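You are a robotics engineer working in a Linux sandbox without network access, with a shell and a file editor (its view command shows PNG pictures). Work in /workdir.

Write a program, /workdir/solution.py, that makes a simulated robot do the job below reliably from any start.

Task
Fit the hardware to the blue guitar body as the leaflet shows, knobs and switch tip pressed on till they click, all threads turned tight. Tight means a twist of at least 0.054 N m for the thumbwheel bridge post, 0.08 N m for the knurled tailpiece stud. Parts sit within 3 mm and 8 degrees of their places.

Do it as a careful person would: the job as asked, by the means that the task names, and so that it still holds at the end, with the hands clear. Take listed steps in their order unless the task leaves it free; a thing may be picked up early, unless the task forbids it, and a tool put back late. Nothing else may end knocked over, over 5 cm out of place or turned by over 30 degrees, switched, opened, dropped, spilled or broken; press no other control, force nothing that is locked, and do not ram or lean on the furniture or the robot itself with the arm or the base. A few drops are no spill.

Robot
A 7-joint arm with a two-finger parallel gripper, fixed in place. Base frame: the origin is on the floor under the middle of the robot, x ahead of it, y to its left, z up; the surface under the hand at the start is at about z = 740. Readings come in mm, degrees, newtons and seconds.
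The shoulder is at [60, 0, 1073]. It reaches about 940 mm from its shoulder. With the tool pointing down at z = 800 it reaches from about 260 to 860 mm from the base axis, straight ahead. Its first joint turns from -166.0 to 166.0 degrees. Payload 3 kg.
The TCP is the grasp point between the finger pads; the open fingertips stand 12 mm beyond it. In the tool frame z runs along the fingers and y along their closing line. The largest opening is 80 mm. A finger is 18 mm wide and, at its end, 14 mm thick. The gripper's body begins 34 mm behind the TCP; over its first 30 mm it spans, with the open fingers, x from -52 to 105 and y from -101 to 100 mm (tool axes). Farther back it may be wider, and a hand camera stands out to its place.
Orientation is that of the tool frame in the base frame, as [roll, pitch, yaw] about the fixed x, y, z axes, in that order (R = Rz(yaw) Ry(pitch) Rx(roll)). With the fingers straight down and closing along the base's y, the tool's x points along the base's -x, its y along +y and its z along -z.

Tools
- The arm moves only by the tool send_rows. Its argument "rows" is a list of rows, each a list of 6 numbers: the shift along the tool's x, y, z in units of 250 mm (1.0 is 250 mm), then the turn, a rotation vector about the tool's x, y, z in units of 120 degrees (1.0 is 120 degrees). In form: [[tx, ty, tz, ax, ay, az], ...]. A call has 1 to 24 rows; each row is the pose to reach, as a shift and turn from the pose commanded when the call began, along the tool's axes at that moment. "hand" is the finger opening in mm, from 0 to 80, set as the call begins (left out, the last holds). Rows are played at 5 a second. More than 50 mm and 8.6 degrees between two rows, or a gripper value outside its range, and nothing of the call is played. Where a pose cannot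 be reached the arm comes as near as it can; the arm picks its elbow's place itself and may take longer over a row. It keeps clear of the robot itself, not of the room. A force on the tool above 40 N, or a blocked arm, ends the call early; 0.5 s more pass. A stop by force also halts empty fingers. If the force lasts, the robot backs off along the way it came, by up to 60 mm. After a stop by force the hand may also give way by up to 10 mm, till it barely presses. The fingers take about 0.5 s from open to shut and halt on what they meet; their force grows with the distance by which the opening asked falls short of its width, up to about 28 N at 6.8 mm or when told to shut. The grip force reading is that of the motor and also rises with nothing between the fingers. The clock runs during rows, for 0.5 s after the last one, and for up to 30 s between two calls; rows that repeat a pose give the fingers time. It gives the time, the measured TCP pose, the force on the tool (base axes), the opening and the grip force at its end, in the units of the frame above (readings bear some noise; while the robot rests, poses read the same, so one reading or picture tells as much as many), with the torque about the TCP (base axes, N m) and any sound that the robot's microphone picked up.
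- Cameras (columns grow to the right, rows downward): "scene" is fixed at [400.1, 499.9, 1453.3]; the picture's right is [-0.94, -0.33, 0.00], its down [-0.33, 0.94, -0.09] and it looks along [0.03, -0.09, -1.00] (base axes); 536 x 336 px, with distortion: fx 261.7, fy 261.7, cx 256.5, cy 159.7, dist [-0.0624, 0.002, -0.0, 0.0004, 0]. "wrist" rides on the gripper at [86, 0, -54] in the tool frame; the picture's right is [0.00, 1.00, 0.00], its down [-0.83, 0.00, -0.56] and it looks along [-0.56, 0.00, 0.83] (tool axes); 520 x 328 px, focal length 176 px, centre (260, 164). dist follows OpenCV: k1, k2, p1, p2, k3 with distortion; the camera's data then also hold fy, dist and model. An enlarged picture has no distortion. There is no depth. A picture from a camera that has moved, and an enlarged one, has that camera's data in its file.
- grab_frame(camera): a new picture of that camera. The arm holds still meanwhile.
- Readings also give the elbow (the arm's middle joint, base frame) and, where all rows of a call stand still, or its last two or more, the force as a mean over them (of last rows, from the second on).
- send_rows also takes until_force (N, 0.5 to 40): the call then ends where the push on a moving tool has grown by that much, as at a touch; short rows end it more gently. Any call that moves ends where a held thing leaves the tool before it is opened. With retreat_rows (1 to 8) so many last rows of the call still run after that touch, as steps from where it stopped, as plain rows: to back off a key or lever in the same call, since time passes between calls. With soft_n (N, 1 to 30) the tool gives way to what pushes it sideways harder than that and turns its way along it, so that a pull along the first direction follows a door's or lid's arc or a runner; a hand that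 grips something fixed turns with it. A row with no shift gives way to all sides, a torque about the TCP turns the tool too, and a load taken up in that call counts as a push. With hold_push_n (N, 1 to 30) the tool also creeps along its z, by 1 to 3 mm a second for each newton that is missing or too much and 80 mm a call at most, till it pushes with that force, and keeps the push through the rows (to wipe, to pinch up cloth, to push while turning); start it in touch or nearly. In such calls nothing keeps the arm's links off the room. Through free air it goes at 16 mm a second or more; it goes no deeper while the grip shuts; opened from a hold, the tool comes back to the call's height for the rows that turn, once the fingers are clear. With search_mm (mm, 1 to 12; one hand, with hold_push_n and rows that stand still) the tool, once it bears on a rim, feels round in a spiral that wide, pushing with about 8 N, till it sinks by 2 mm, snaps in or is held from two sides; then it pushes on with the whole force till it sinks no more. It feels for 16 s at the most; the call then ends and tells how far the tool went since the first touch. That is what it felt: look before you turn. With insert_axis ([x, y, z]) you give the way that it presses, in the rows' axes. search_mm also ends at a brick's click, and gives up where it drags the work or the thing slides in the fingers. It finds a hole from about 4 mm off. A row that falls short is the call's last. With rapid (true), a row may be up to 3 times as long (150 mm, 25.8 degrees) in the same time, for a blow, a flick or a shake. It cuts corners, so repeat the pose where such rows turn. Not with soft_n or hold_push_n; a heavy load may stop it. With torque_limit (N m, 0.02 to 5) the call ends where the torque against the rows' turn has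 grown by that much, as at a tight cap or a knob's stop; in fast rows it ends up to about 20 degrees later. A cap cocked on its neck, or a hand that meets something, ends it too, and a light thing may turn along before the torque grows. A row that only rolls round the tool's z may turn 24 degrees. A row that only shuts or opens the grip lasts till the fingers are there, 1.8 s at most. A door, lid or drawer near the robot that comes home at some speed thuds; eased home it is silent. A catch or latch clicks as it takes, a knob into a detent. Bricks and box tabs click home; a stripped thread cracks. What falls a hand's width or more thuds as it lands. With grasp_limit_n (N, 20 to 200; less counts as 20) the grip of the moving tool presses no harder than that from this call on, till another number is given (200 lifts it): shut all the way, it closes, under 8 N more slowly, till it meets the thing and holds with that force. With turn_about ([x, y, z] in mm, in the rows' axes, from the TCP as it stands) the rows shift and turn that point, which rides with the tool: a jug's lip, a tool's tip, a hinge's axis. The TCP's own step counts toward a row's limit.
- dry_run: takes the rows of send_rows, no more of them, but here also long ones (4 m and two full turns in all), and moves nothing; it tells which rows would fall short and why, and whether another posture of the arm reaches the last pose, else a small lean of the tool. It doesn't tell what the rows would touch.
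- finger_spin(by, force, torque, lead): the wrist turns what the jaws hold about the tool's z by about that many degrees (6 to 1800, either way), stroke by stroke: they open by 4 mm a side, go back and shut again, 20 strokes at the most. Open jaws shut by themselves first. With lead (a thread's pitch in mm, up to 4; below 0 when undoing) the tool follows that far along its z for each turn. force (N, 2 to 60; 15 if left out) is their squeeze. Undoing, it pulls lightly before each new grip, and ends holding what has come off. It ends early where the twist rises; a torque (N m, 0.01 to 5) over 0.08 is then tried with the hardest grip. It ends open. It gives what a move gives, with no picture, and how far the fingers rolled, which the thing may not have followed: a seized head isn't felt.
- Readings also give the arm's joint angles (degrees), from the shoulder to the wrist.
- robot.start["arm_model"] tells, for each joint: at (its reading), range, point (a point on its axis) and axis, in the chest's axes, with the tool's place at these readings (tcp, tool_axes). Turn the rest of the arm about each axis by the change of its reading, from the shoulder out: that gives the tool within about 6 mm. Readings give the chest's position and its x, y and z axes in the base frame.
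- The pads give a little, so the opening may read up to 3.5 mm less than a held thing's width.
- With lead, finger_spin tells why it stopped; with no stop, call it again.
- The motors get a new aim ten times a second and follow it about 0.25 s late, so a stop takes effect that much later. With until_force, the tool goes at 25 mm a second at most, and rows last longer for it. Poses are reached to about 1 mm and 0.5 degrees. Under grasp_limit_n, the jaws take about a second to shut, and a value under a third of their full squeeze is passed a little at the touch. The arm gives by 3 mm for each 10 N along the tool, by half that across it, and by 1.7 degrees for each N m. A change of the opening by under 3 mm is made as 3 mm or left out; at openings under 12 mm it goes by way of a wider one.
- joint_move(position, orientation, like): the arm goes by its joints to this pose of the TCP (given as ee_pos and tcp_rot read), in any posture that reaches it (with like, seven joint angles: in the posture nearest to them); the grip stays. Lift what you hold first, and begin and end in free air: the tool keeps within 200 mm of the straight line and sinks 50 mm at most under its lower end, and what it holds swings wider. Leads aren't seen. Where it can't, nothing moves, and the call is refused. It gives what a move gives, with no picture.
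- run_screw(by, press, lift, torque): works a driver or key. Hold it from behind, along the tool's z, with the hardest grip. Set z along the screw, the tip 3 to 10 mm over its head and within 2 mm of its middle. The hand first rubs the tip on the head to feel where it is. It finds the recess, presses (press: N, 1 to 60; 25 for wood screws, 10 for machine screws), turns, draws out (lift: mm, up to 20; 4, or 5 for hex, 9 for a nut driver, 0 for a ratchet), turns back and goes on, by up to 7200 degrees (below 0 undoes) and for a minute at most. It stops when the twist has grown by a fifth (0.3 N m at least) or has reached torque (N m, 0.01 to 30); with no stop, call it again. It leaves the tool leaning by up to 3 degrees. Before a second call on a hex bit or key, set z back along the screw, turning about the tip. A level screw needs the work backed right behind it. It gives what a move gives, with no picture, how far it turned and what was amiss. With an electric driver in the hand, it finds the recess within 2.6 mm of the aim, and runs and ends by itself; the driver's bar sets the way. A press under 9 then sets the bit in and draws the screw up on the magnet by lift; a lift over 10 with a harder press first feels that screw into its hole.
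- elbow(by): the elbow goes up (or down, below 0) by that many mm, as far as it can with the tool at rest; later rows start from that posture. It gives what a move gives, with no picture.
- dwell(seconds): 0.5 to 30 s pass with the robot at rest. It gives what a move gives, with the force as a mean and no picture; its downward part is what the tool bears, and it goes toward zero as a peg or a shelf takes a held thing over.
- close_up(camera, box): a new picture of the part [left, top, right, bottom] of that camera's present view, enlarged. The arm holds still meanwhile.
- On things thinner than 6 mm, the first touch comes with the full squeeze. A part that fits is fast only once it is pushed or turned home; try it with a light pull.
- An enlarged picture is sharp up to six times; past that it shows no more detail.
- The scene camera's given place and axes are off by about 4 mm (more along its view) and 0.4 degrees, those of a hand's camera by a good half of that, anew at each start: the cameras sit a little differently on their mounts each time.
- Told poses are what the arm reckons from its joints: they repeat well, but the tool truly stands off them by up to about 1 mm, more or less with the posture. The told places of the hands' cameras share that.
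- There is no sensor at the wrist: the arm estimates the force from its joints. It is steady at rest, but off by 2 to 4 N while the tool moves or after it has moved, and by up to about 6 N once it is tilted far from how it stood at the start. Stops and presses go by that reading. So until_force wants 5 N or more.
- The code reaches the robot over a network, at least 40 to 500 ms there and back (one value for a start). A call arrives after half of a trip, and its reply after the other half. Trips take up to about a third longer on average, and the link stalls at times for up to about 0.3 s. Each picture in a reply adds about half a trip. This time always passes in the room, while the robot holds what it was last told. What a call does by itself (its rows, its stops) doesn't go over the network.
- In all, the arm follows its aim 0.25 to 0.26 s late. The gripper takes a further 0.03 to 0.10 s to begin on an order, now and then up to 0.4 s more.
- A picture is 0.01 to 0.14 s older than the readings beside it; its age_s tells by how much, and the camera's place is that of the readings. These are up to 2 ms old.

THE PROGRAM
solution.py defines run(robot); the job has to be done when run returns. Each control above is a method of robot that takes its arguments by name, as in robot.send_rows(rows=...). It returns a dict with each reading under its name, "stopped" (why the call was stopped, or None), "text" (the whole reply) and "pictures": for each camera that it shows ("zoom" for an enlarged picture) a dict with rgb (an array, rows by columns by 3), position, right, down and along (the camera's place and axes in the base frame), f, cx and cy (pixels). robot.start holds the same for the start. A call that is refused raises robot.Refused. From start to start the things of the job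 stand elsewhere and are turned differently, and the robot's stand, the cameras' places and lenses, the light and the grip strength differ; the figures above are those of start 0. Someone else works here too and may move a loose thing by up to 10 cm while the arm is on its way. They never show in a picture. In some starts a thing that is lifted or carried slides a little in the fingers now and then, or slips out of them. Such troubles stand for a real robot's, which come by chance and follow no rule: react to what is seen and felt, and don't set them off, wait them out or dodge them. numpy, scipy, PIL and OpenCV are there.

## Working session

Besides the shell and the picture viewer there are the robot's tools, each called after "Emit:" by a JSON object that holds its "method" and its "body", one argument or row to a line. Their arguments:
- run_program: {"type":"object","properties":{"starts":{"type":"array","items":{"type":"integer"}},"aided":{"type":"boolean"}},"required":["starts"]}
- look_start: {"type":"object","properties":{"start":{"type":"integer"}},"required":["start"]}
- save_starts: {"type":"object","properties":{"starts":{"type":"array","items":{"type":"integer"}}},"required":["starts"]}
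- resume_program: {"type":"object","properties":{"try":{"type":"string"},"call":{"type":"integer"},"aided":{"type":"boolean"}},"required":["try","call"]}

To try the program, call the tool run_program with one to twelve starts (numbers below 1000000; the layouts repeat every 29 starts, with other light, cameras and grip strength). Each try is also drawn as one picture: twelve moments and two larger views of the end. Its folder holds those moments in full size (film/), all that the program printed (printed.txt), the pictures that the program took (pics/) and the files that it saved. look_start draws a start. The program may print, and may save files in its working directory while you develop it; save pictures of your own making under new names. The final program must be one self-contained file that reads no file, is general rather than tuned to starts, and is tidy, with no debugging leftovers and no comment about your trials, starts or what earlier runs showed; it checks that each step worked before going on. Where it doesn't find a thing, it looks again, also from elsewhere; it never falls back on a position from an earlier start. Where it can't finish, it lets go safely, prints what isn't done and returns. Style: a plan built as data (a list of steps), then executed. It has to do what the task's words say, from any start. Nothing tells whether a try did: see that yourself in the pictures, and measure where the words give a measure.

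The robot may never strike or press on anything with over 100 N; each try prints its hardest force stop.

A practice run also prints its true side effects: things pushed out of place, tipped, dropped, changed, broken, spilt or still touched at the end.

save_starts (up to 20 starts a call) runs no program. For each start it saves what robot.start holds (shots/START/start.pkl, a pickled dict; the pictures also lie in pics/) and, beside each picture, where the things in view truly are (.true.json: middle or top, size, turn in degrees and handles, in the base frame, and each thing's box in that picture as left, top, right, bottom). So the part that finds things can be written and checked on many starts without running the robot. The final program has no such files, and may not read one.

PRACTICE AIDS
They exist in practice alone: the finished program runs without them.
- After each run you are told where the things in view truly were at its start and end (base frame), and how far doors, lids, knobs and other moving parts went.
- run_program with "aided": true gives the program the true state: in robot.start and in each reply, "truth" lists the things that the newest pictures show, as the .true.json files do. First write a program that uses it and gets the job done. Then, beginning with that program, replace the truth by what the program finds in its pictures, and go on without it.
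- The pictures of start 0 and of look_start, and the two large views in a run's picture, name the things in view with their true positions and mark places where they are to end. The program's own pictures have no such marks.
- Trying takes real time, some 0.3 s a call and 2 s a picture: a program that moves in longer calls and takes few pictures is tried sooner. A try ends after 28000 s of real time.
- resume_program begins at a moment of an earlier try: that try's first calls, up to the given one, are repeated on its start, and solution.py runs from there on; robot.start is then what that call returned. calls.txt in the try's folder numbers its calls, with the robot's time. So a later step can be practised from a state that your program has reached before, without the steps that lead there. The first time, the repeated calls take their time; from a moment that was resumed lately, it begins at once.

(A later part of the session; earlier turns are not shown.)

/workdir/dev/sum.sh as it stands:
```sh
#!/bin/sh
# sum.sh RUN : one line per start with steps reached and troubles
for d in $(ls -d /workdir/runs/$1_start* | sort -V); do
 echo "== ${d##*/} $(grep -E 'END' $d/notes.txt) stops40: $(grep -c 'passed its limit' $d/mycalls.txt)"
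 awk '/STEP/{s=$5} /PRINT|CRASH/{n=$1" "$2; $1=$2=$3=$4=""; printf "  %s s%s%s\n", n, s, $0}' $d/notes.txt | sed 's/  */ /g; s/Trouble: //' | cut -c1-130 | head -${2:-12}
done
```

Emit:
{"method": "run_program", "body": {
  "starts": [242,335,50,274,150,89]
}}

```text
start 242: the program ran to its end; ended at 530 s after 322 calls; force stops 0; side effects: none; picture: runs/037_start242/film.png
truly, at the start (base frame, mm): blue guitar body middle [359.0, -359.0, 771.0], turned -135.0 degrees; cream humbucker middle [-56.0, -535.0, 760.0], turned 138.0 degrees; pickup ring middle [199.0, -596.0, 752.0], turned 3.0 degrees; black humbucker middle [115.0, -642.0, 763.0], turned -141.0 degrees; pickup ring middle [144.0, -729.0, 750.0], turned -35.0 degrees; guitar bridge middle [610.0, -22.0, 753.0], turned 59.0 degrees; gold tailpiece middle [693.0, -111.0, 757.0], turned -49.0 degrees; switch washer middle [53.0, -484.0, 758.0], turned -135.0 degrees; thumbwheel bridge post middle [624.0, -253.0, 761.0], turned 98.0 degrees; knurled tailpiece stud middle [700.0, -202.0, 752.0], turned 161.0 degrees; thumbwheel bridge post middle [573.0, -143.0, 761.0], turned 117.0 degrees; knurled tailpiece stud middle [610.0, -217.0, 761.0], turned -42.0 degrees; gold volume knob middle [550.0, 28.0, 756.0], turned 46.0 degrees; black tone knob middle [528.0, -19.0, 756.0], turned 121.0 degrees; gold volume knob middle [481.0, -105.0, 756.0], turned -102.0 degrees; black tone knob middle [661.0, -97.0, 756.0], turned -164.0 degrees
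truly, at the end (base frame, mm): blue guitar body middle [359.0, -359.0, 771.0], turned -135.0 degrees; cream humbucker middle [-56.0, -535.0, 760.0], turned 138.0 degrees; pickup ring middle [199.0, -596.0, 752.0], turned 3.0 degrees; black humbucker middle [115.0, -642.0, 763.0], turned -141.0 degrees; pickup ring middle [144.0, -729.0, 750.0], turned -35.0 degrees; guitar bridge middle [611.0, -22.0, 753.0], turned 58.0 degrees; gold tailpiece middle [693.0, -111.0, 757.0], turned -49.0 degrees; switch washer middle [327.0, -524.0, 785.0], turned -109.0 degrees; thumbwheel bridge post middle [625.0, -253.0, 761.0], turned 98.0 degrees; knurled tailpiece stud middle [700.0, -202.0, 752.0], turned 161.0 degrees; thumbwheel bridge post middle [573.0, -143.0, 761.0], turned 117.0 degrees; knurled tailpiece stud middle [610.0, -216.0, 761.0], turned -42.0 degrees; gold volume knob middle [320.0, -223.0, 793.0], turned -2.0 degrees; black tone knob middle [386.0, -219.0, 793.0], turned 81.0 degrees; gold volume knob middle [335.0, -270.0, 793.0], turned -130.0 degrees; black tone knob middle [373.0, -175.0, 793.0], turned 170.0 degrees

start 335: the program ran to its end; ended at 417 s after 314 calls; force stops 0; side effects: none; picture: runs/037_start335/film.png
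truly, at the start (base frame, mm): blue guitar body middle [323.0, -324.0, 771.0], turned -135.0 degrees; cream humbucker middle [104.0, -491.0, 763.0], turned 90.0 degrees; pickup ring middle [166.0, -610.0, 752.0], turned 50.0 degrees; black humbucker middle [14.0, -609.0, 761.0], turned 94.0 degrees; pickup ring middle [117.0, -678.0, 751.0], turned -117.0 degrees; guitar bridge middle [535.0, -124.0, 763.0], turned 23.0 degrees; gold tailpiece middle [630.0, -64.0, 759.0], turned 158.0 degrees; switch washer middle [18.0, -449.0, 758.0], turned -135.0 degrees; thumbwheel bridge post middle [448.0, 1.0, 761.0], turned 55.0 degrees; knurled tailpiece stud middle [623.0, -220.0, 747.0], turned -130.0 degrees; thumbwheel bridge post middle [697.0, -98.0, 749.0], turned 139.0 degrees; knurled tailpiece stud middle [658.0, -172.0, 752.0], turned 44.0 degrees; gold volume knob middle [486.0, 30.0, 756.0], turned -135.0 degrees; black tone knob middle [416.0, -47.0, 756.0], turned -60.0 degrees; gold volume knob middle [554.0, 25.0, 756.0], turned -13.0 degrees; black tone knob middle [470.0, -77.0, 756.0], turned -73.0 degrees
truly, at the end (base frame, mm): blue guitar body middle [323.0, -323.0, 771.0], turned -135.0 degrees; cream humbucker middle [104.0, -491.0, 763.0], turned 90.0 degrees; pickup ring middle [166.0, -610.0, 752.0], turned 50.0 degrees; black humbucker middle [-81.0, -590.0, 754.0], turned 88.0 degrees; pickup ring middle [117.0, -678.0, 751.0], turned -117.0 degrees; guitar bridge middle [535.0, -124.0, 763.0], turned 23.0 degrees; gold tailpiece middle [630.0, -64.0, 759.0], turned 158.0 degrees; switch washer middle [291.0, -488.0, 785.0], turned -102.0 degrees; thumbwheel bridge post middle [448.0, 1.0, 761.0], turned 55.0 degrees; knurled tailpiece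 stud middle [623.0, -220.0, 747.0], turned -130.0 degrees; thumbwheel bridge post middle [697.0, -98.0, 749.0], turned 139.0 degrees; knurled tailpiece stud middle [658.0, -172.0, 752.0], turned 44.0 degrees; gold volume knob middle [300.0, -235.0, 793.0], turned 178.0 degrees; black tone knob middle [338.0, -140.0, 793.0], turned -120.0 degrees; gold volume knob middle [284.0, -188.0, 793.0], turned -82.0 degrees; black tone knob middle [350.0, -184.0, 793.0], turned -98.0 degrees

start 50: the program ran to its end; ended at 519 s after 322 calls; force stops 0; side effects: none; picture: runs/037_start50/film.png
truly, at the start (base frame, mm): blue guitar body middle [573.0, -51.0, 771.0], turned -92.0 degrees; cream humbucker middle [404.0, -427.0, 763.0], turned 177.0 degrees; pickup ring middle [618.0, -349.0, 752.0], turned -90.0 degrees; black humbucker middle [516.0, -403.0, 763.0], turned 110.0 degrees; pickup ring middle [639.0, -447.0, 752.0], turned 32.0 degrees; guitar bridge middle [553.0, 253.0, 763.0], turned 55.0 degrees; gold tailpiece middle [575.0, 352.0, 755.0], turned -65.0 degrees; switch washer middle [430.0, -355.0, 758.0], turned -90.0 degrees; thumbwheel bridge post middle [689.0, 372.0, 752.0], turned 108.0 degrees; knurled tailpiece stud middle [399.0, 332.0, 761.0], turned 51.0 degrees; thumbwheel bridge post middle [430.0, 371.0, 752.0], turned 63.0 degrees; knurled tailpiece stud middle [449.0, 307.0, 761.0], turned 9.0 degrees; gold volume knob middle [481.0, 370.0, 751.0], turned -35.0 degrees; black tone knob middle [414.0, 251.0, 756.0], turned -89.0 degrees; gold volume knob middle [410.0, 207.0, 756.0], turned 131.0 degrees; black tone knob middle [461.0, 252.0, 756.0], turned -89.0 degrees
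truly, at the end (base frame, mm): blue guitar body middle [573.0, -51.0, 771.0], turned -92.0 degrees; cream humbucker middle [404.0, -427.0, 763.0], turned 177.0 degrees; pickup ring middle [618.0, -349.0, 752.0], turned -90.0 degrees; black humbucker middle [516.0, -403.0, 763.0], turned 110.0 degrees; pickup ring middle [639.0, -447.0, 752.0], turned 32.0 degrees; guitar bridge middle [553.0, 253.0, 763.0], turned 55.0 degrees; gold tailpiece middle [575.0, 352.0, 755.0], turned -65.0 degrees; switch washer middle [663.0, -192.0, 785.0], turned -54.0 degrees; knurled tailpiece stud middle [399.0, 332.0, 761.0], turned 51.0 degrees; thumbwheel bridge post middle [430.0, 371.0, 752.0], turned 63.0 degrees; knurled tailpiece stud middle [449.0, 307.0, 761.0], turned 9.0 degrees; gold volume knob middle [451.0, 20.0, 793.0], turned -94.0 degrees; black tone knob middle [457.0, 92.0, 793.0], turned -129.0 degrees; gold volume knob middle [495.0, -3.0, 793.0], turned 94.0 degrees; black tone knob middle [497.0, 69.0, 793.0], turned -110.0 degrees; bridge parts board middle [529.0, 283.0, 748.0], turned -89.0 degrees

start 274: the program ran to its end; ended at 453 s after 330 calls; force stops 0; side effects: none; picture: runs/037_start274/film.png
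truly, at the start (base frame, mm): blue guitar body middle [337.0, 354.0, 771.0], turned -43.0 degrees; cream humbucker middle [549.0, -52.0, 760.0], turned 136.0 degrees; pickup ring middle [532.0, 153.0, 752.0], turned 125.0 degrees; black humbucker middle [606.0, 23.0, 763.0], turned 21.0 degrees; pickup ring middle [653.0, 195.0, 752.0], turned -65.0 degrees; guitar bridge middle [148.0, 568.0, 755.0], turned -142.0 degrees; gold tailpiece middle [144.0, 709.0, 755.0], turned -45.0 degrees; switch washer middle [479.0, 43.0, 758.0], turned -46.0 degrees; thumbwheel bridge post middle [200.0, 664.0, 761.0], turned -118.0 degrees; knurled tailpiece stud middle [64.0, 503.0, 761.0], turned -1.0 degrees; thumbwheel bridge post middle [203.0, 715.0, 747.0], turned 22.0 degrees; knurled tailpiece stud middle [116.0, 438.0, 752.0], turned 169.0 degrees; gold volume knob middle [-9.0, 535.0, 756.0], turned 0.0 degrees; black tone knob middle [68.0, 658.0, 753.0], turned 63.0 degrees; gold volume knob middle [239.0, 626.0, 756.0], turned 138.0 degrees; black tone knob middle [111.0, 496.0, 756.0], turned -140.0 degrees
truly, at the end (base frame, mm): blue guitar body middle [337.0, 354.0, 771.0], turned -43.0 degrees; cream humbucker middle [549.0, -52.0, 760.0], turned 136.0 degrees; pickup ring middle [532.0, 153.0, 752.0], turned 125.0 degrees; black humbucker middle [606.0, 23.0, 763.0], turned 21.0 degrees; pickup ring middle [653.0, 195.0, 752.0], turned -65.0 degrees; guitar bridge middle [148.0, 568.0, 755.0], turned -142.0 degrees; gold tailpiece middle [144.0, 709.0, 755.0], turned -45.0 degrees; switch washer middle [502.0, 329.0, 785.0], turned -12.0 degrees; thumbwheel bridge post middle [200.0, 664.0, 761.0], turned -118.0 degrees; knurled tailpiece stud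 middle [64.0, 503.0, 761.0], turned -1.0 degrees; thumbwheel bridge post middle [203.0, 715.0, 747.0], turned 22.0 degrees; knurled tailpiece stud middle [116.0, 438.0, 752.0], turned 169.0 degrees; gold volume knob middle [249.0, 326.0, 793.0], turned -45.0 degrees; black tone knob middle [153.0, 360.0, 793.0], turned 131.0 degrees; gold volume knob middle [203.0, 309.0, 793.0], turned 130.0 degrees; black tone knob middle [196.0, 375.0, 793.0], turned -162.0 degrees

start 150: the program ran to its end; ended at 511 s after 352 calls; force stops 0; side effects: none; picture: runs/037_start150/film.png
truly, at the start (base frame, mm): blue guitar body middle [448.0, 365.0, 771.0], turned 143.0 degrees; cream humbucker middle [638.0, 144.0, 763.0], turned -45.0 degrees; pickup ring middle [719.0, 226.0, 752.0], turned -45.0 degrees; black humbucker middle [720.0, 75.0, 763.0], turned -64.0 degrees; pickup ring middle [804.0, 170.0, 752.0], turned -87.0 degrees; guitar bridge middle [295.0, 639.0, 763.0], turned -57.0 degrees; gold tailpiece middle [248.0, 756.0, 755.0], turned -67.0 degrees; switch washer middle [591.0, 88.0, 758.0], turned -45.0 degrees; knurled tailpiece stud middle [186.0, 694.0, 761.0], turned -124.0 degrees; thumbwheel bridge post middle [58.0, 584.0, 752.0], turned 50.0 degrees; knurled tailpiece stud middle [206.0, 670.0, 761.0], turned 24.0 degrees; gold volume knob middle [118.0, 609.0, 756.0], turned 102.0 degrees; black tone knob middle [115.0, 504.0, 752.0], turned 132.0 degrees; gold volume knob middle [187.0, 465.0, 752.0], turned 40.0 degrees; black tone knob middle [187.0, 548.0, 756.0], turned -45.0 degrees
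truly, at the end (base frame, mm): blue guitar body middle [448.0, 365.0, 771.0], turned 143.0 degrees; cream humbucker middle [638.0, 144.0, 763.0], turned -45.0 degrees; pickup ring middle [719.0, 226.0, 752.0], turned -45.0 degrees; black humbucker middle [720.0, 75.0, 763.0], turned -64.0 degrees; pickup ring middle [804.0, 170.0, 752.0], turned -87.0 degrees; guitar bridge middle [295.0, 639.0, 763.0], turned -57.0 degrees; gold tailpiece middle [248.0, 756.0, 755.0], turned -67.0 degrees; switch washer middle [280.0, 372.0, 785.0], turned -14.0 degrees; knurled tailpiece stud middle [186.0, 694.0, 761.0], turned -124.0 degrees; thumbwheel bridge post middle [58.0, 584.0, 752.0], turned 50.0 degrees; knurled tailpiece stud middle [206.0, 670.0, 761.0], turned 24.0 degrees; gold volume knob middle [532.0, 402.0, 793.0], turned 61.0 degrees; black tone knob middle [631.0, 378.0, 793.0], turned 79.0 degrees; gold volume knob middle [576.0, 424.0, 793.0], turned -29.0 degrees; black tone knob middle [590.0, 359.0, 793.0], turned -88.0 degrees; hardware leaflet middle [653.0, 609.0, 873.0], turned -45.0 degrees

start 89: the program ran to its end; ended at 480 s after 351 calls; force stops 0; side effects: none; picture: runs/037_start89/film.png
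truly, at the start (base frame, mm): blue guitar body middle [424.0, 406.0, 771.0], turned -42.0 degrees; cream humbucker middle [558.0, 137.0, 763.0], turned -44.0 degrees; pickup ring middle [638.0, 220.0, 752.0], turned -44.0 degrees; black humbucker middle [661.0, 75.0, 762.0], turned -55.0 degrees; pickup ring middle [757.0, 184.0, 750.0], turned -140.0 degrees; guitar bridge middle [169.0, 642.0, 760.0], turned 84.0 degrees; gold tailpiece middle [213.0, 758.0, 754.0], turned -31.0 degrees; switch washer middle [512.0, 80.0, 758.0], turned -44.0 degrees; thumbwheel bridge post middle [21.0, 593.0, 761.0], turned -1.0 degrees; knurled tailpiece stud middle [201.0, 523.0, 752.0], turned -34.0 degrees; thumbwheel bridge post middle [265.0, 640.0, 761.0], turned -106.0 degrees; knurled tailpiece stud middle [-6.0, 563.0, 752.0], turned 41.0 degrees; gold volume knob middle [41.0, 557.0, 756.0], turned -45.0 degrees; black tone knob middle [113.0, 460.0, 752.0], turned 51.0 degrees; gold volume knob middle [74.0, 590.0, 756.0], turned -45.0 degrees; black tone knob middle [114.0, 707.0, 752.0], turned 100.0 degrees
truly, at the end (base frame, mm): blue guitar body middle [424.0, 407.0, 771.0], turned -42.0 degrees; cream humbucker middle [558.0, 137.0, 763.0], turned -44.0 degrees; pickup ring middle [638.0, 220.0, 752.0], turned -44.0 degrees; black humbucker middle [661.0, 75.0, 762.0], turned -55.0 degrees; pickup ring middle [757.0, 184.0, 750.0], turned -140.0 degrees; guitar bridge middle [169.0, 642.0, 760.0], turned 84.0 degrees; gold tailpiece middle [213.0, 758.0, 754.0], turned -32.0 degrees; switch washer middle [590.0, 385.0, 785.0], turned -23.0 degrees; thumbwheel bridge post middle [21.0, 593.0, 761.0], turned -1.0 degrees; knurled tailpiece stud middle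 [201.0, 523.0, 752.0], turned -34.0 degrees; thumbwheel bridge post middle [265.0, 640.0, 761.0], turned -106.0 degrees; knurled tailpiece stud middle [-6.0, 563.0, 752.0], turned 41.0 degrees; gold volume knob middle [336.0, 378.0, 793.0], turned -86.0 degrees; black tone knob middle [240.0, 410.0, 793.0], turned 107.0 degrees; gold volume knob middle [291.0, 359.0, 793.0], turned -73.0 degrees; black tone knob middle [283.0, 426.0, 793.0], turned 62.0 degrees
```

```bash
cd /workdir; sh dev/sum.sh 037; for d in runs/037_*; do awk '/STEP/{s=$5} /lowered|searched|pressed|confirm/{ if (s==15) {$1=$2=$3=""; printf "%s;", $0}} END{print ""}' $d/notes.txt; grep -c snap $d/calls.txt; done;  for d in runs/037_*; do awk '/STEP/{s=$5} /lowered|searched|pressed/{ if (s>=10 && s<=13) {$1=$2=$3=""; printf "%s;", $0}} END{print ""}' $d/notes.txt | sed 's/   / /g'; done
```

```text
== 037_start50 #322 p68 t519 END cpu 82 rss 282 stops40: 0
== 037_start89 #351 p72 t480 END cpu 88 rss 317 stops40: 0
== 037_start150 #352 p72 t511 END cpu 89 rss 328 stops40: 0
== 037_start242 #322 p68 t530 END cpu 104 rss 302 stops40: 0
== 037_start274 #330 p68 t453 END cpu 83 rss 303 stops40: 0
== 037_start335 #314 p67 t417 END cpu 89 rss 321 stops40: 0
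   lowered [-0.4 0.3] 15.4;   searched 13.9;   pressed 9.1 True;   confirm tip [0.2 0 -0.5] [-1.9 -0.5 0] 120 158;
0
   lowered [0.3 0.2] 14.5;   pressed 8.1 True;   confirm tip [-0 -0 0] [0.6 2.1 0] 121 159;
0
   lowered [-0.7 -0] 18.5;   searched 14.8;   pressed 9.5 True;   confirm tip [-0 -0.1 -0.2] [0.9 0 0] 125 158;
0
   lowered [0.6 0.1] 17.9;   searched 13.4;   pressed 8 True;   confirm tip [-0 0 -0.7] [1.3 0.3 -0] 124 159;
0
   lowered [-0.4 -0.3] 16;   searched 9;   pressed 8.4 True;   confirm tip [-0.1 0.1 -0.3] [-0.3 -0.1 -0] 121 159;
0
   lowered [0.3 0.1] 16.6;   searched 12.8;   pressed 8.8 True;   confirm tip [-0 -0 -0.4] [0.1 0.1 -0] 123 157;
0
 lowered [0.3 -0.2] 3.4; pressed 2.1 True; lowered [-0.1 0.3] 3.4; pressed 1.9 True; lowered [0.3 0.2] 11.1; searched 2.7; pressed 1.2 True; lowered [-0.1 -0.1] 11.2; searched 3.7; pressed 1.7 True;
 lowered [0.5 0.2] 3.5; pressed 2.1 True; lowered [0.3 0] 3.5; pressed 2.2 True; lowered [0.3 0.2] 3.2; pressed 1.4 True; lowered [-0.3 0.4] 3.1; pressed -0.3 True;
 lowered [-0.1 -0.3] 4; pressed 2.8 True; lowered [-0.1 -0.4] 3.9; pressed 2.7 True; lowered [0.1 0.4] 10.8; searched 3.3; pressed 1.8 True; lowered [0.8 0.4] 3.3; pressed 2.2 True;
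 lowered [0.5 0] 3.4; pressed 2.3 True; lowered [0.1 -0.2] 1.9; pressed 1.8 True; lowered [0.1 0.5] 1.9; pressed 1.9 True; lowered [-0.2 -0] 3.1; pressed 1.6 True;
 lowered [0.1 -0.1] 3.5; pressed -0.8 True; lowered [-0.3 0.1] 10.9; searched 3.5; pressed 1.1 True; lowered [-0.3 -0.1] 11.5; searched 3.8; pressed 0.6 True; lowered [0 0] 3.8; pressed 2.7 True;
 lowered [-0.2 -0.3] 10.9; searched 3.7; pressed 2.4 True; lowered [0.1 -0.1] 10.7; searched 3.5; pressed 2.4 True; lowered [0.1 0.4] 3.5; pressed 2.2 True; lowered [0 -0.2] 11.5; searched 3.7; pressed 2.6 True;
```

```bash
cd /workdir; sh dev/final.sh; python /tmp/unused.py; cat src/10_geometry.py src/20_models.py
```

```text
2647 solution.py
"""Fits the hardware to the blue guitar body.

PLAN, near the end of this file, lists the parts in the leaflet's order, and run() works through it. Each part is
found by fitting a model of it to pictures from the hand camera, gripped (and first stood upright, if it lies badly),
brought to its seat by sight and by touch, and checked there before the next one is begun.
"""

import collections
import contextlib
import functools
import itertools
import time
from dataclasses import dataclass

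import cv2
import numpy as np
from scipy import ndimage
from scipy.spatial import ConvexHull, Delaunay
from scipy.spatial.transform import Rotation

# ---------------------------------------------------------------------------
# Geometry: poses are 4 x 4 matrices, lengths are mm, angles are degrees.
# ---------------------------------------------------------------------------

X, Y, Z = np.eye(3)


def pose(at=(0, 0, 0), axes=np.eye(3)):
    matrix = np.eye(4)
    matrix[:3, :3], matrix[:3, 3] = axes, at
    return matrix


def shift(x=0.0, y=0.0, z=0.0):
    return pose((x, y, z))


def turn(axis, degrees=1.0):
    return pose(axes=Rotation.from_rotvec(np.asarray(axis, float) * degrees, degrees=True).as_matrix())


def inverse(matrix):
    return pose(-matrix[:3, :3].T @ matrix[:3, 3], matrix[:3, :3].T)


def apply(matrix, points):
    return np.asarray(points, float) @ matrix[:3, :3].T + matrix[:3, 3]


def apply_each(matrices, points):
    return points @ matrices[:, :3, :3].transpose(0, 2, 1) + matrices[:, None, :3, 3]


def rotation_vector(matrix):
    return Rotation.from_matrix(matrix[:3, :3]).as_rotvec(degrees=True)


def unit(vectors):
    return vectors / np.maximum(np.linalg.norm(vectors, axis=-1, keepdims=True), 1e-9)


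def angle_between(a, b):
    return float(np.degrees(np.arccos(np.clip(unit(a) @ unit(b), -1, 1))))


def heading(vector):
    return float(np.degrees(np.arctan2(vector[1], vector[0])))


def tilt_of(matrix):
    return angle_between(matrix[:3, 2], Z)


def swing(start, end):
    """The shortest turn that takes one direction to another."""
    axis = np.cross(start, end)
    if np.linalg.norm(axis) < 1e-6:
        axis = np.cross(start, X if abs(start[0]) < 0.9 else Y)
    return turn(unit(axis), angle_between(start, end))


def circle(radius, x=0.0, y=0.0, sides=None, phase=0.0):
    sides = sides or (16 if radius < 4.2 else 32)
    angles = np.radians(phase) + np.arange(sides) * 2 * np.pi / sides
    return np.c_[x + radius * np.cos(angles), y + radius * np.sin(angles)]


def rectangle(width, length, corner=0.0, x=0.0, y=0.0):
    steps = np.linspace(0, 90, 9 if corner > 4 else 5) if corner else [45]
    return np.array([(x + sx * (width / 2 - corner) + corner * np.cos(np.radians(90 * k + a)),
                      y + sy * (length / 2 - corner) + corner * np.sin(np.radians(90 * k + a)))
                     for k, (sx, sy) in enumerate([(1, 1), (-1, 1), (-1, -1), (1, -1)]) for a in steps])


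def level(outline, z):
    return np.c_[outline, np.full(len(outline), float(z))]


def slab(outline, bottom, top):
    return np.vstack([level(outline, bottom), level(outline, top)])


def box(centre, *reach):
    """The corners of a box that reaches so far along each axis."""
    return centre + np.array(list(itertools.product(*[(-r, r) for r in reach])), float)


def lattice(reach, step):
    """Offsets out to the given reach along each axis."""
    axes = [np.arange(-np.floor(r / step), np.floor(r / step) + 1) * step for r in reach]
    return np.stack(np.meshgrid(*axes, indexing="ij"), -1).reshape(-1, 3)


def lathe(*profile, x=0.0, y=0.0):
    """A convex body of revolution from (radius, height) pairs."""
    sides = len(circle(max(radius for radius, _ in profile)))
    return np.vstack([level(circle(radius, x, y, sides), z) for radius, z in profile])


class Solid:
    """A convex piece of one material."""

    def __init__(self, points, material=None):
        self.points, self.material = np.asarray(points, float), material
        self.hull = ConvexHull(self.points)
        self.planes = np.unique(np.round(self.hull.equations, 6), axis=0)
        self.centre = (self.points.min(0) + self.points.max(0)) / 2
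        self.radius = np.linalg.norm(self.points - self.centre, axis=1).max()

    def depth_of(self, points):
        """How far each point lies inside (negative: outside)."""
        return -(points @ self.planes[:, :3].T + self.planes[:, 3]).max(1)

    def hides(self, points, eye, slack=0.15):
        """Which points the piece covers when seen from the eye."""
        rays = eye - points
        near = np.linalg.norm(np.cross(unit(rays), self.centre - points), axis=1) < self.radius
        height = points[near] @ self.planes[:, :3].T + self.planes[:, 3] + slack
        rate = rays[near] @ self.planes[:, :3].T
        crossing = -height / np.where(np.abs(rate) < 1e-9, 1e-9, rate)
        enter = np.where(rate <= -1e-9, crossing, 0).max(1, initial=0)
        leave = np.where(rate > -1e-9, crossing, 1).min(1, initial=1)
        near[near] = enter < leave
        return near


class Shape:
    """Convex solids and flat markings, sampled along their edges and over their faces."""

    def __init__(self, solids, markings=(), spacing=1.37):
        self.solids = [Solid(*solid) for solid in solids]
        self.markings = markings
        segments = [segment for solid in self.solids for segment in self._edges(solid)]
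        for outline, normal, _ in markings:
            segments += [(a, b, normal, normal, True) for a, b in zip(outline, np.roll(outline, 1, 0))]
        samples = []
        for a, b, first, second, sharp in segments:
            length = np.linalg.norm(b - a)
            count = int(np.ceil(length / spacing))
            samples += [(*(a + (b - a) * (k + 0.5) / count), *((b - a) / length), *first, *second,
                         sharp, length / count) for k in range(count)]
        samples = np.array(samples)
        at, first, second = samples[:, :3], samples[:, 6:9], samples[:, 9:12]
        outward, across = 0.1 * unit(first + second), 0.1 * unit(first - second)
        buried = self.contains(at + outward + 2 * across) & self.contains(at + outward - 2 * across)
        seam = ~self.contains(at + outward) & (self.contains(at + across) | self.contains(at - across))
        samples = samples[~buried & ~seam]
        self.at, self.tangent = samples[:, :3], samples[:, 3:6]
        self.first, self.second = samples[:, 6:9], samples[:, 9:12]
        self.sharp, self.length = samples[:, 12] > 0, samples[:, 13]
        self.corners = np.vstack([solid.points for solid in self.solids] + [m[0] for m in markings])
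        self.centre = (self.corners.min(0) + self.corners.max(0)) / 2
        self.radius = np.linalg.norm(self.corners - self.centre, axis=1).max()

    @staticmethod
    def _edges(solid):
        hull, edges = solid.hull, {}
        for face, (corners, neighbours) in enumerate(zip(hull.simplices, hull.neighbors)):
            for k, other in enumerate(neighbours):
                first, second = hull.equations[face, :3], hull.equations[other, :3]
                if face < other and first @ second < 0.9999:
                    a, b = sorted(np.delete(corners, k))
                    if np.linalg.norm(solid.points[a] - solid.points[b]) > 1e-3:
                        edges[a, b] = (solid.points[a], solid.points[b], first, second, first @ second < 0.85)
        return [edges[key] for key in sorted(edges)]

    def contains(self, points):
        inside = np.zeros(len(points), bool)
        for solid in self.solids:
            inside |= solid.depth_of(points) > 0.005
        return inside

    def hides(self, points, eye):
        hidden = np.zeros(len(points), bool)
        for solid in self.solids:
            hidden |= solid.hides(points, eye)
        return hidden

    def visible_edges(self, eye):
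        """Indices of the edge samples that show from an eye point in the shape's frame."""
        rays = eye - self.at
        first, second = (rays * self.first).sum(1) > 0, (rays * self.second).sum(1) > 0
        chosen = np.flatnonzero((first != second) | (self.sharp & first))
        return chosen[~self.hides(self.at[chosen], eye)]


@dataclass(eq=False)
class Thing:
    """A shape at a place."""

    shape: Shape
    place: np.ndarray
    name: str = ""

    @property
    def centre(self):
        return apply(self.place, self.shape.centre)

    @property
    def corners(self):
        return apply(self.place, self.shape.corners)

    def moved(self, motion):
        return Thing(self.shape, motion @ self.place, self.name)

    def overlaps(self, other):
        """Whether the two could not both be where they are."""
        small, big = sorted((self, other), key=lambda thing: thing.shape.radius)
        points = apply(inverse(big.place) @ small.place, small.shape.at)
        return np.linalg.norm(small.centre - big.centre) < 8 or big.shape.contains(points).mean() > 0.2

    def hides(self, points, eye):
        if not (np.linalg.norm(np.cross(unit(eye - points), self.centre - points), axis=1) < self.shape.radius).any():
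            return np.zeros(len(points), bool)
        back = inverse(self.place)
        return self.shape.hides(apply(back, points), apply(back, eye))


# ---------------------------------------------------------------------------
# What the things look like. A part's frame has z up and its origin under its middle.
# ---------------------------------------------------------------------------

def humbucker(colour):
    solids = [(slab(rectangle(38, 70, 2), 0, 10), "chrome"), (slab(rectangle(37.5, 69.5, 5), 10, 25.5), "black")]
    solids += [(slab(rectangle(18.8, 69.6, 9.39, x=x), 25.5, 27.3), colour) for x in (-9.5, 9.5)]
    poles = [(level(circle(2.2, x, 10.2 * k - 25.5), 27.6), Z, "chrome") for x in (-9.5, 9.5) for k in range(6)]
    return Shape(solids, poles)


def pickup_ring():
    rim = rectangle(49, 91, 2.5)
    solids = []
    for side in (1, -1):
        end = np.vstack([rim[rim[:, 1] * side > 0], [[24.5, 36.2 * side], [-24.5, 36.2 * side]]])
        solids += [(slab(end, 0, 7), "cream"), (slab(rectangle(4.5, 72.4, x=22.25 * side), 0, 7), "cream")]
    return Shape(solids)


def bridge_post():
    return Shape([(lathe((1.6, 0), (2.4, 2), (2.4, 8)), "chrome"), (lathe((8.35, 8), (8.35, 12)), "chrome"),
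                  (lathe((2, 12), (2, 23), (1.05, 24.1)), "chrome")])


def tailpiece_stud():
    return Shape([(lathe((3.05, 0), (3.95, 2.5), (3.95, 9)), "gold"), (lathe((7.3, 9), (7.3, 10.3)), "gold"),
                  (lathe((3.6, 10.3), (3.6, 17.4)), "gold"), (lathe((7.4, 17.4), (7.4, 23.4)), "gold")])


def bridge():
    saddles = [(np.vstack([level(rectangle(8.6, 8, y=y), 9), level(rectangle(0.6, 8, y=y), 12.6)]), "chrome")
               for y in 10.35 * np.arange(6) - 25.9]
    holes = [(level(circle(2.5, 0, y), 9), Z, None) for y in (-37, 37)]
    return Shape([(slab(rectangle(14, 88, 6.99), 0, 9), "chrome"), *saddles], holes)


def tailpiece():
    """The slots open towards +x."""
    bar = np.vstack([slab(rectangle(17.7, 63.4), 0, 8), level(rectangle(16.6, 63), 10), level(rectangle(14, 62), 11.4),
                     level(rectangle(10, 60), 12)])
    hook = ([(-8.9, 31.7), (8.9, 31.7), (8.9, 35.3), (5.7, 36.8), (-8.9, 36.8)],
            [(-8.9, 36.8), (-4.6, 36.8), (-4.6, 45.1), (-8.9, 45.1)],
            [(-8.9, 45.1), (5.7, 45.1), (8.9, 46.6), (8.9, 50.5), (-6.2, 50.5), (-8.9, 47.5)])
    hooks = [slab(np.array(piece) * (1, side), 0, 5.3) for piece in hook for side in (1, -1)]
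    return Shape([(points, "gold") for points in (bar, *hooks)])


def knob(colour):
    return Shape([(lathe((12.4, 0), (12.4, 13), (11.7, 14)), colour)], [(level(circle(8.1), 14.2), Z, "chrome")])


def switch_washer():
    return Shape([(lathe((16.9, 0), (16.9, 1.6)), "cream")], [(level(circle(6.3), 1.6), Z, None)])


def switch_tip():
    return Shape([(lathe((4.9, 0), (5.05, 13), (4.05, 16.1), (0.5, 17)), "orange")])


@functools.lru_cache(maxsize=64)
def fingers(opening):
    """Both fingers in the tool's frame."""
    def bar(*sections):
        return np.array([(side * half, y + opening / 2, z) for half, inner, outer, z in sections
                         for side in (1, -1) for y in (inner, outer)])
    pieces = [(bar((6.2, 0.01, 8.6, 12), (8.7, 0.01, 8.55, 9.9), (8.8, 0.01, 8, -5.3)), "black"),
              (bar((6.2, 8.62, 13.3, 12), (8.7, 8.57, 13.35, 9.9), (8.8, 8.02, 13.4, -5.3)), "chrome"),
              (bar((8.6, 6.95, 14.6, -5.32), (10.7, 16.25, 24, -22.5)), "chrome"),
              (bar((10.7, 16.25, 24, -22.52), (10.7, 16.25, 24.2, -34)), "chrome")]
    return Shape([(points * (1, side, 1), material) for points, material in pieces for side in (1, -1)])


# The guitar's frame lies in its top face, with x towards the neck.
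BRIDGE_CAVITY, NECK_CAVITY = (-6.5, 0), (88.5, 0)
POST_BUSHINGS, STUD_BUSHINGS = ((-48.5, 37), (-48.5, -37)), ((-96.5, 41), (-96.5, -41))
VOLUME_SHAFTS, TONE_SHAFTS = ((-46.5, -82), (-68.6, -126)), ((-118.5, -82), (-140.6, -122))
SWITCH = (138.5, 92)


def guitar_top():
    markings = [(level(rectangle(40, 72, x=x), 0), Z, None) for x, _ in (BRIDGE_CAVITY, NECK_CAVITY)]
    for bushings, radii in ((POST_BUSHINGS, (2.45, 5.0)), (STUD_BUSHINGS, (3.9, 6.6))):
        markings += [(level(circle(radius, *at), 0.1), Z, None) for at in bushings for radius in radii]
    solids = []
    for x, y in VOLUME_SHAFTS + TONE_SHAFTS:
        solids += [(slab(circle(6.7, x, y, 6), 0, 2), "chrome"),
                   (lathe((2.8, 2), (2.8, 11.2), (2, 12), x=x, y=y), "gold")]
    x, y = SWITCH
    solids += [(lathe((5.9, 0), (5.9, 3.5), (4.85, 5), x=x, y=y), "chrome"),
               (lathe((1.95, 5), (1.95, 17), (1.2, 18), x=x, y=y), "chrome")]
    return Shape(solids, markings)


GUITAR_OUTLINE = np.array([
    (-216, 5), (-213, 50), (-207, 80), (-197, 104), (-180, 128), (-155, 146), (-130, 154), (-105, 156), (-80, 153),
    (-50, 142), (-20, 127), (10, 114), (35, 105), (50, 103), (65, 106), (100, 116), (130, 122), (160, 125), (185, 121),
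    (205, 112), (215, 101), (216, 91), (210, 84), (185, 75), (168, 65), (161, 52), (167, 38), (168, 29), (143, 29),
    (119, 29), (119, -29), (136, -29), (152, -29), (141, -44), (137, -54), (141, -63), (155, -75), (175, -84),
    (184, -93), (181, -104), (170, -113), (150, -119), (130, -121), (107, -119), (80, -112), (55, -107), (40, -106),
    (25, -110), (5, -122), (-20, -137), (-50, -148), (-80, -155), (-105, -157), (-130, -154), (-155, -144),
    (-180, -123), (-197, -96), (-208, -65), (-214, -30)], float)
GUITAR_HEIGHT = 44


def guitar_body():
    contour = GUITAR_OUTLINE.astype(np.float32)
    triangles = [corners for corners in GUITAR_OUTLINE[Delaunay(GUITAR_OUTLINE).simplices]
                 if cv2.pointPolygonTest(contour, tuple(corners.mean(0)), True) > 0.01]
    solids = [(slab(corners, -GUITAR_HEIGHT, 0), "blue") for corners in triangles]
    solids.append((slab(rectangle(73, 58, x=155.5), -GUITAR_HEIGHT, -16), "bare wood"))
    markings = [(level(rectangle(40, 72, x=x), 0), Z, "bare wood") for x, _ in (BRIDGE_CAVITY, NECK_CAVITY)]
    for a, b in zip(GUITAR_OUTLINE, np.roll(GUITAR_OUTLINE, 1, 0)):
        inward = 2.5 * unit(b - a) @ [[0, 1], [-1, 0]]
        markings.append((level(np.array([a, b, b + inward, a + inward]), 0), Z, "cream"))
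    return Shape(solids, markings, spacing=4.1)


def bridge_board():
    holes = [(level(circle(radius, x, -20), 17), Z, "black")
             for x, radius in ((-51, 2.7), (-17, 2.7), (17, 4.3), (51, 4.3))]
    return Shape([(slab(rectangle(150, 280, 8), 0, 9), "walnut"), (slab(rectangle(135, 26, y=-20), 9, 17), "maple"),
                  (slab(rectangle(100, 30, y=70), 9, 17), "walnut")], holes, spacing=2.9)


def pickup_board():
    return Shape([(slab(rectangle(150, 280, 8), 0, 9), "walnut"), (lathe((10, 9), (10, 17), x=-30, y=-108), "walnut"),
                  (lathe((6, 17), (6, 21), x=-30, y=-108), "maple"),
                  (lathe((1.7, 9), (1.7, 19), x=35, y=-108), "maple")], spacing=2.9)


def mat(width, depth):
    """With the strips of table top on both sides of it, where a part may also get to."""
    strips = [(level(rectangle(110, depth, x=side * (width / 2 + 55)), 0), Z, material)
              for side in (1, -1) for material in ("mat", "table")]
    return Shape([(slab(rectangle(width, depth), -1, 0), "mat")], strips, spacing=50)


def leaflet():
    """Its frame is under the middle of its lower edge, and it leans back on its stand towards +y."""
    corners = [(x, y, z) for x in (-212, 212) for y, z in ((0, 2), (150, 260), (153, 260), (190, 0))]
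    return Shape([(np.array(corners, float), "paper")], spacing=4.1)
```

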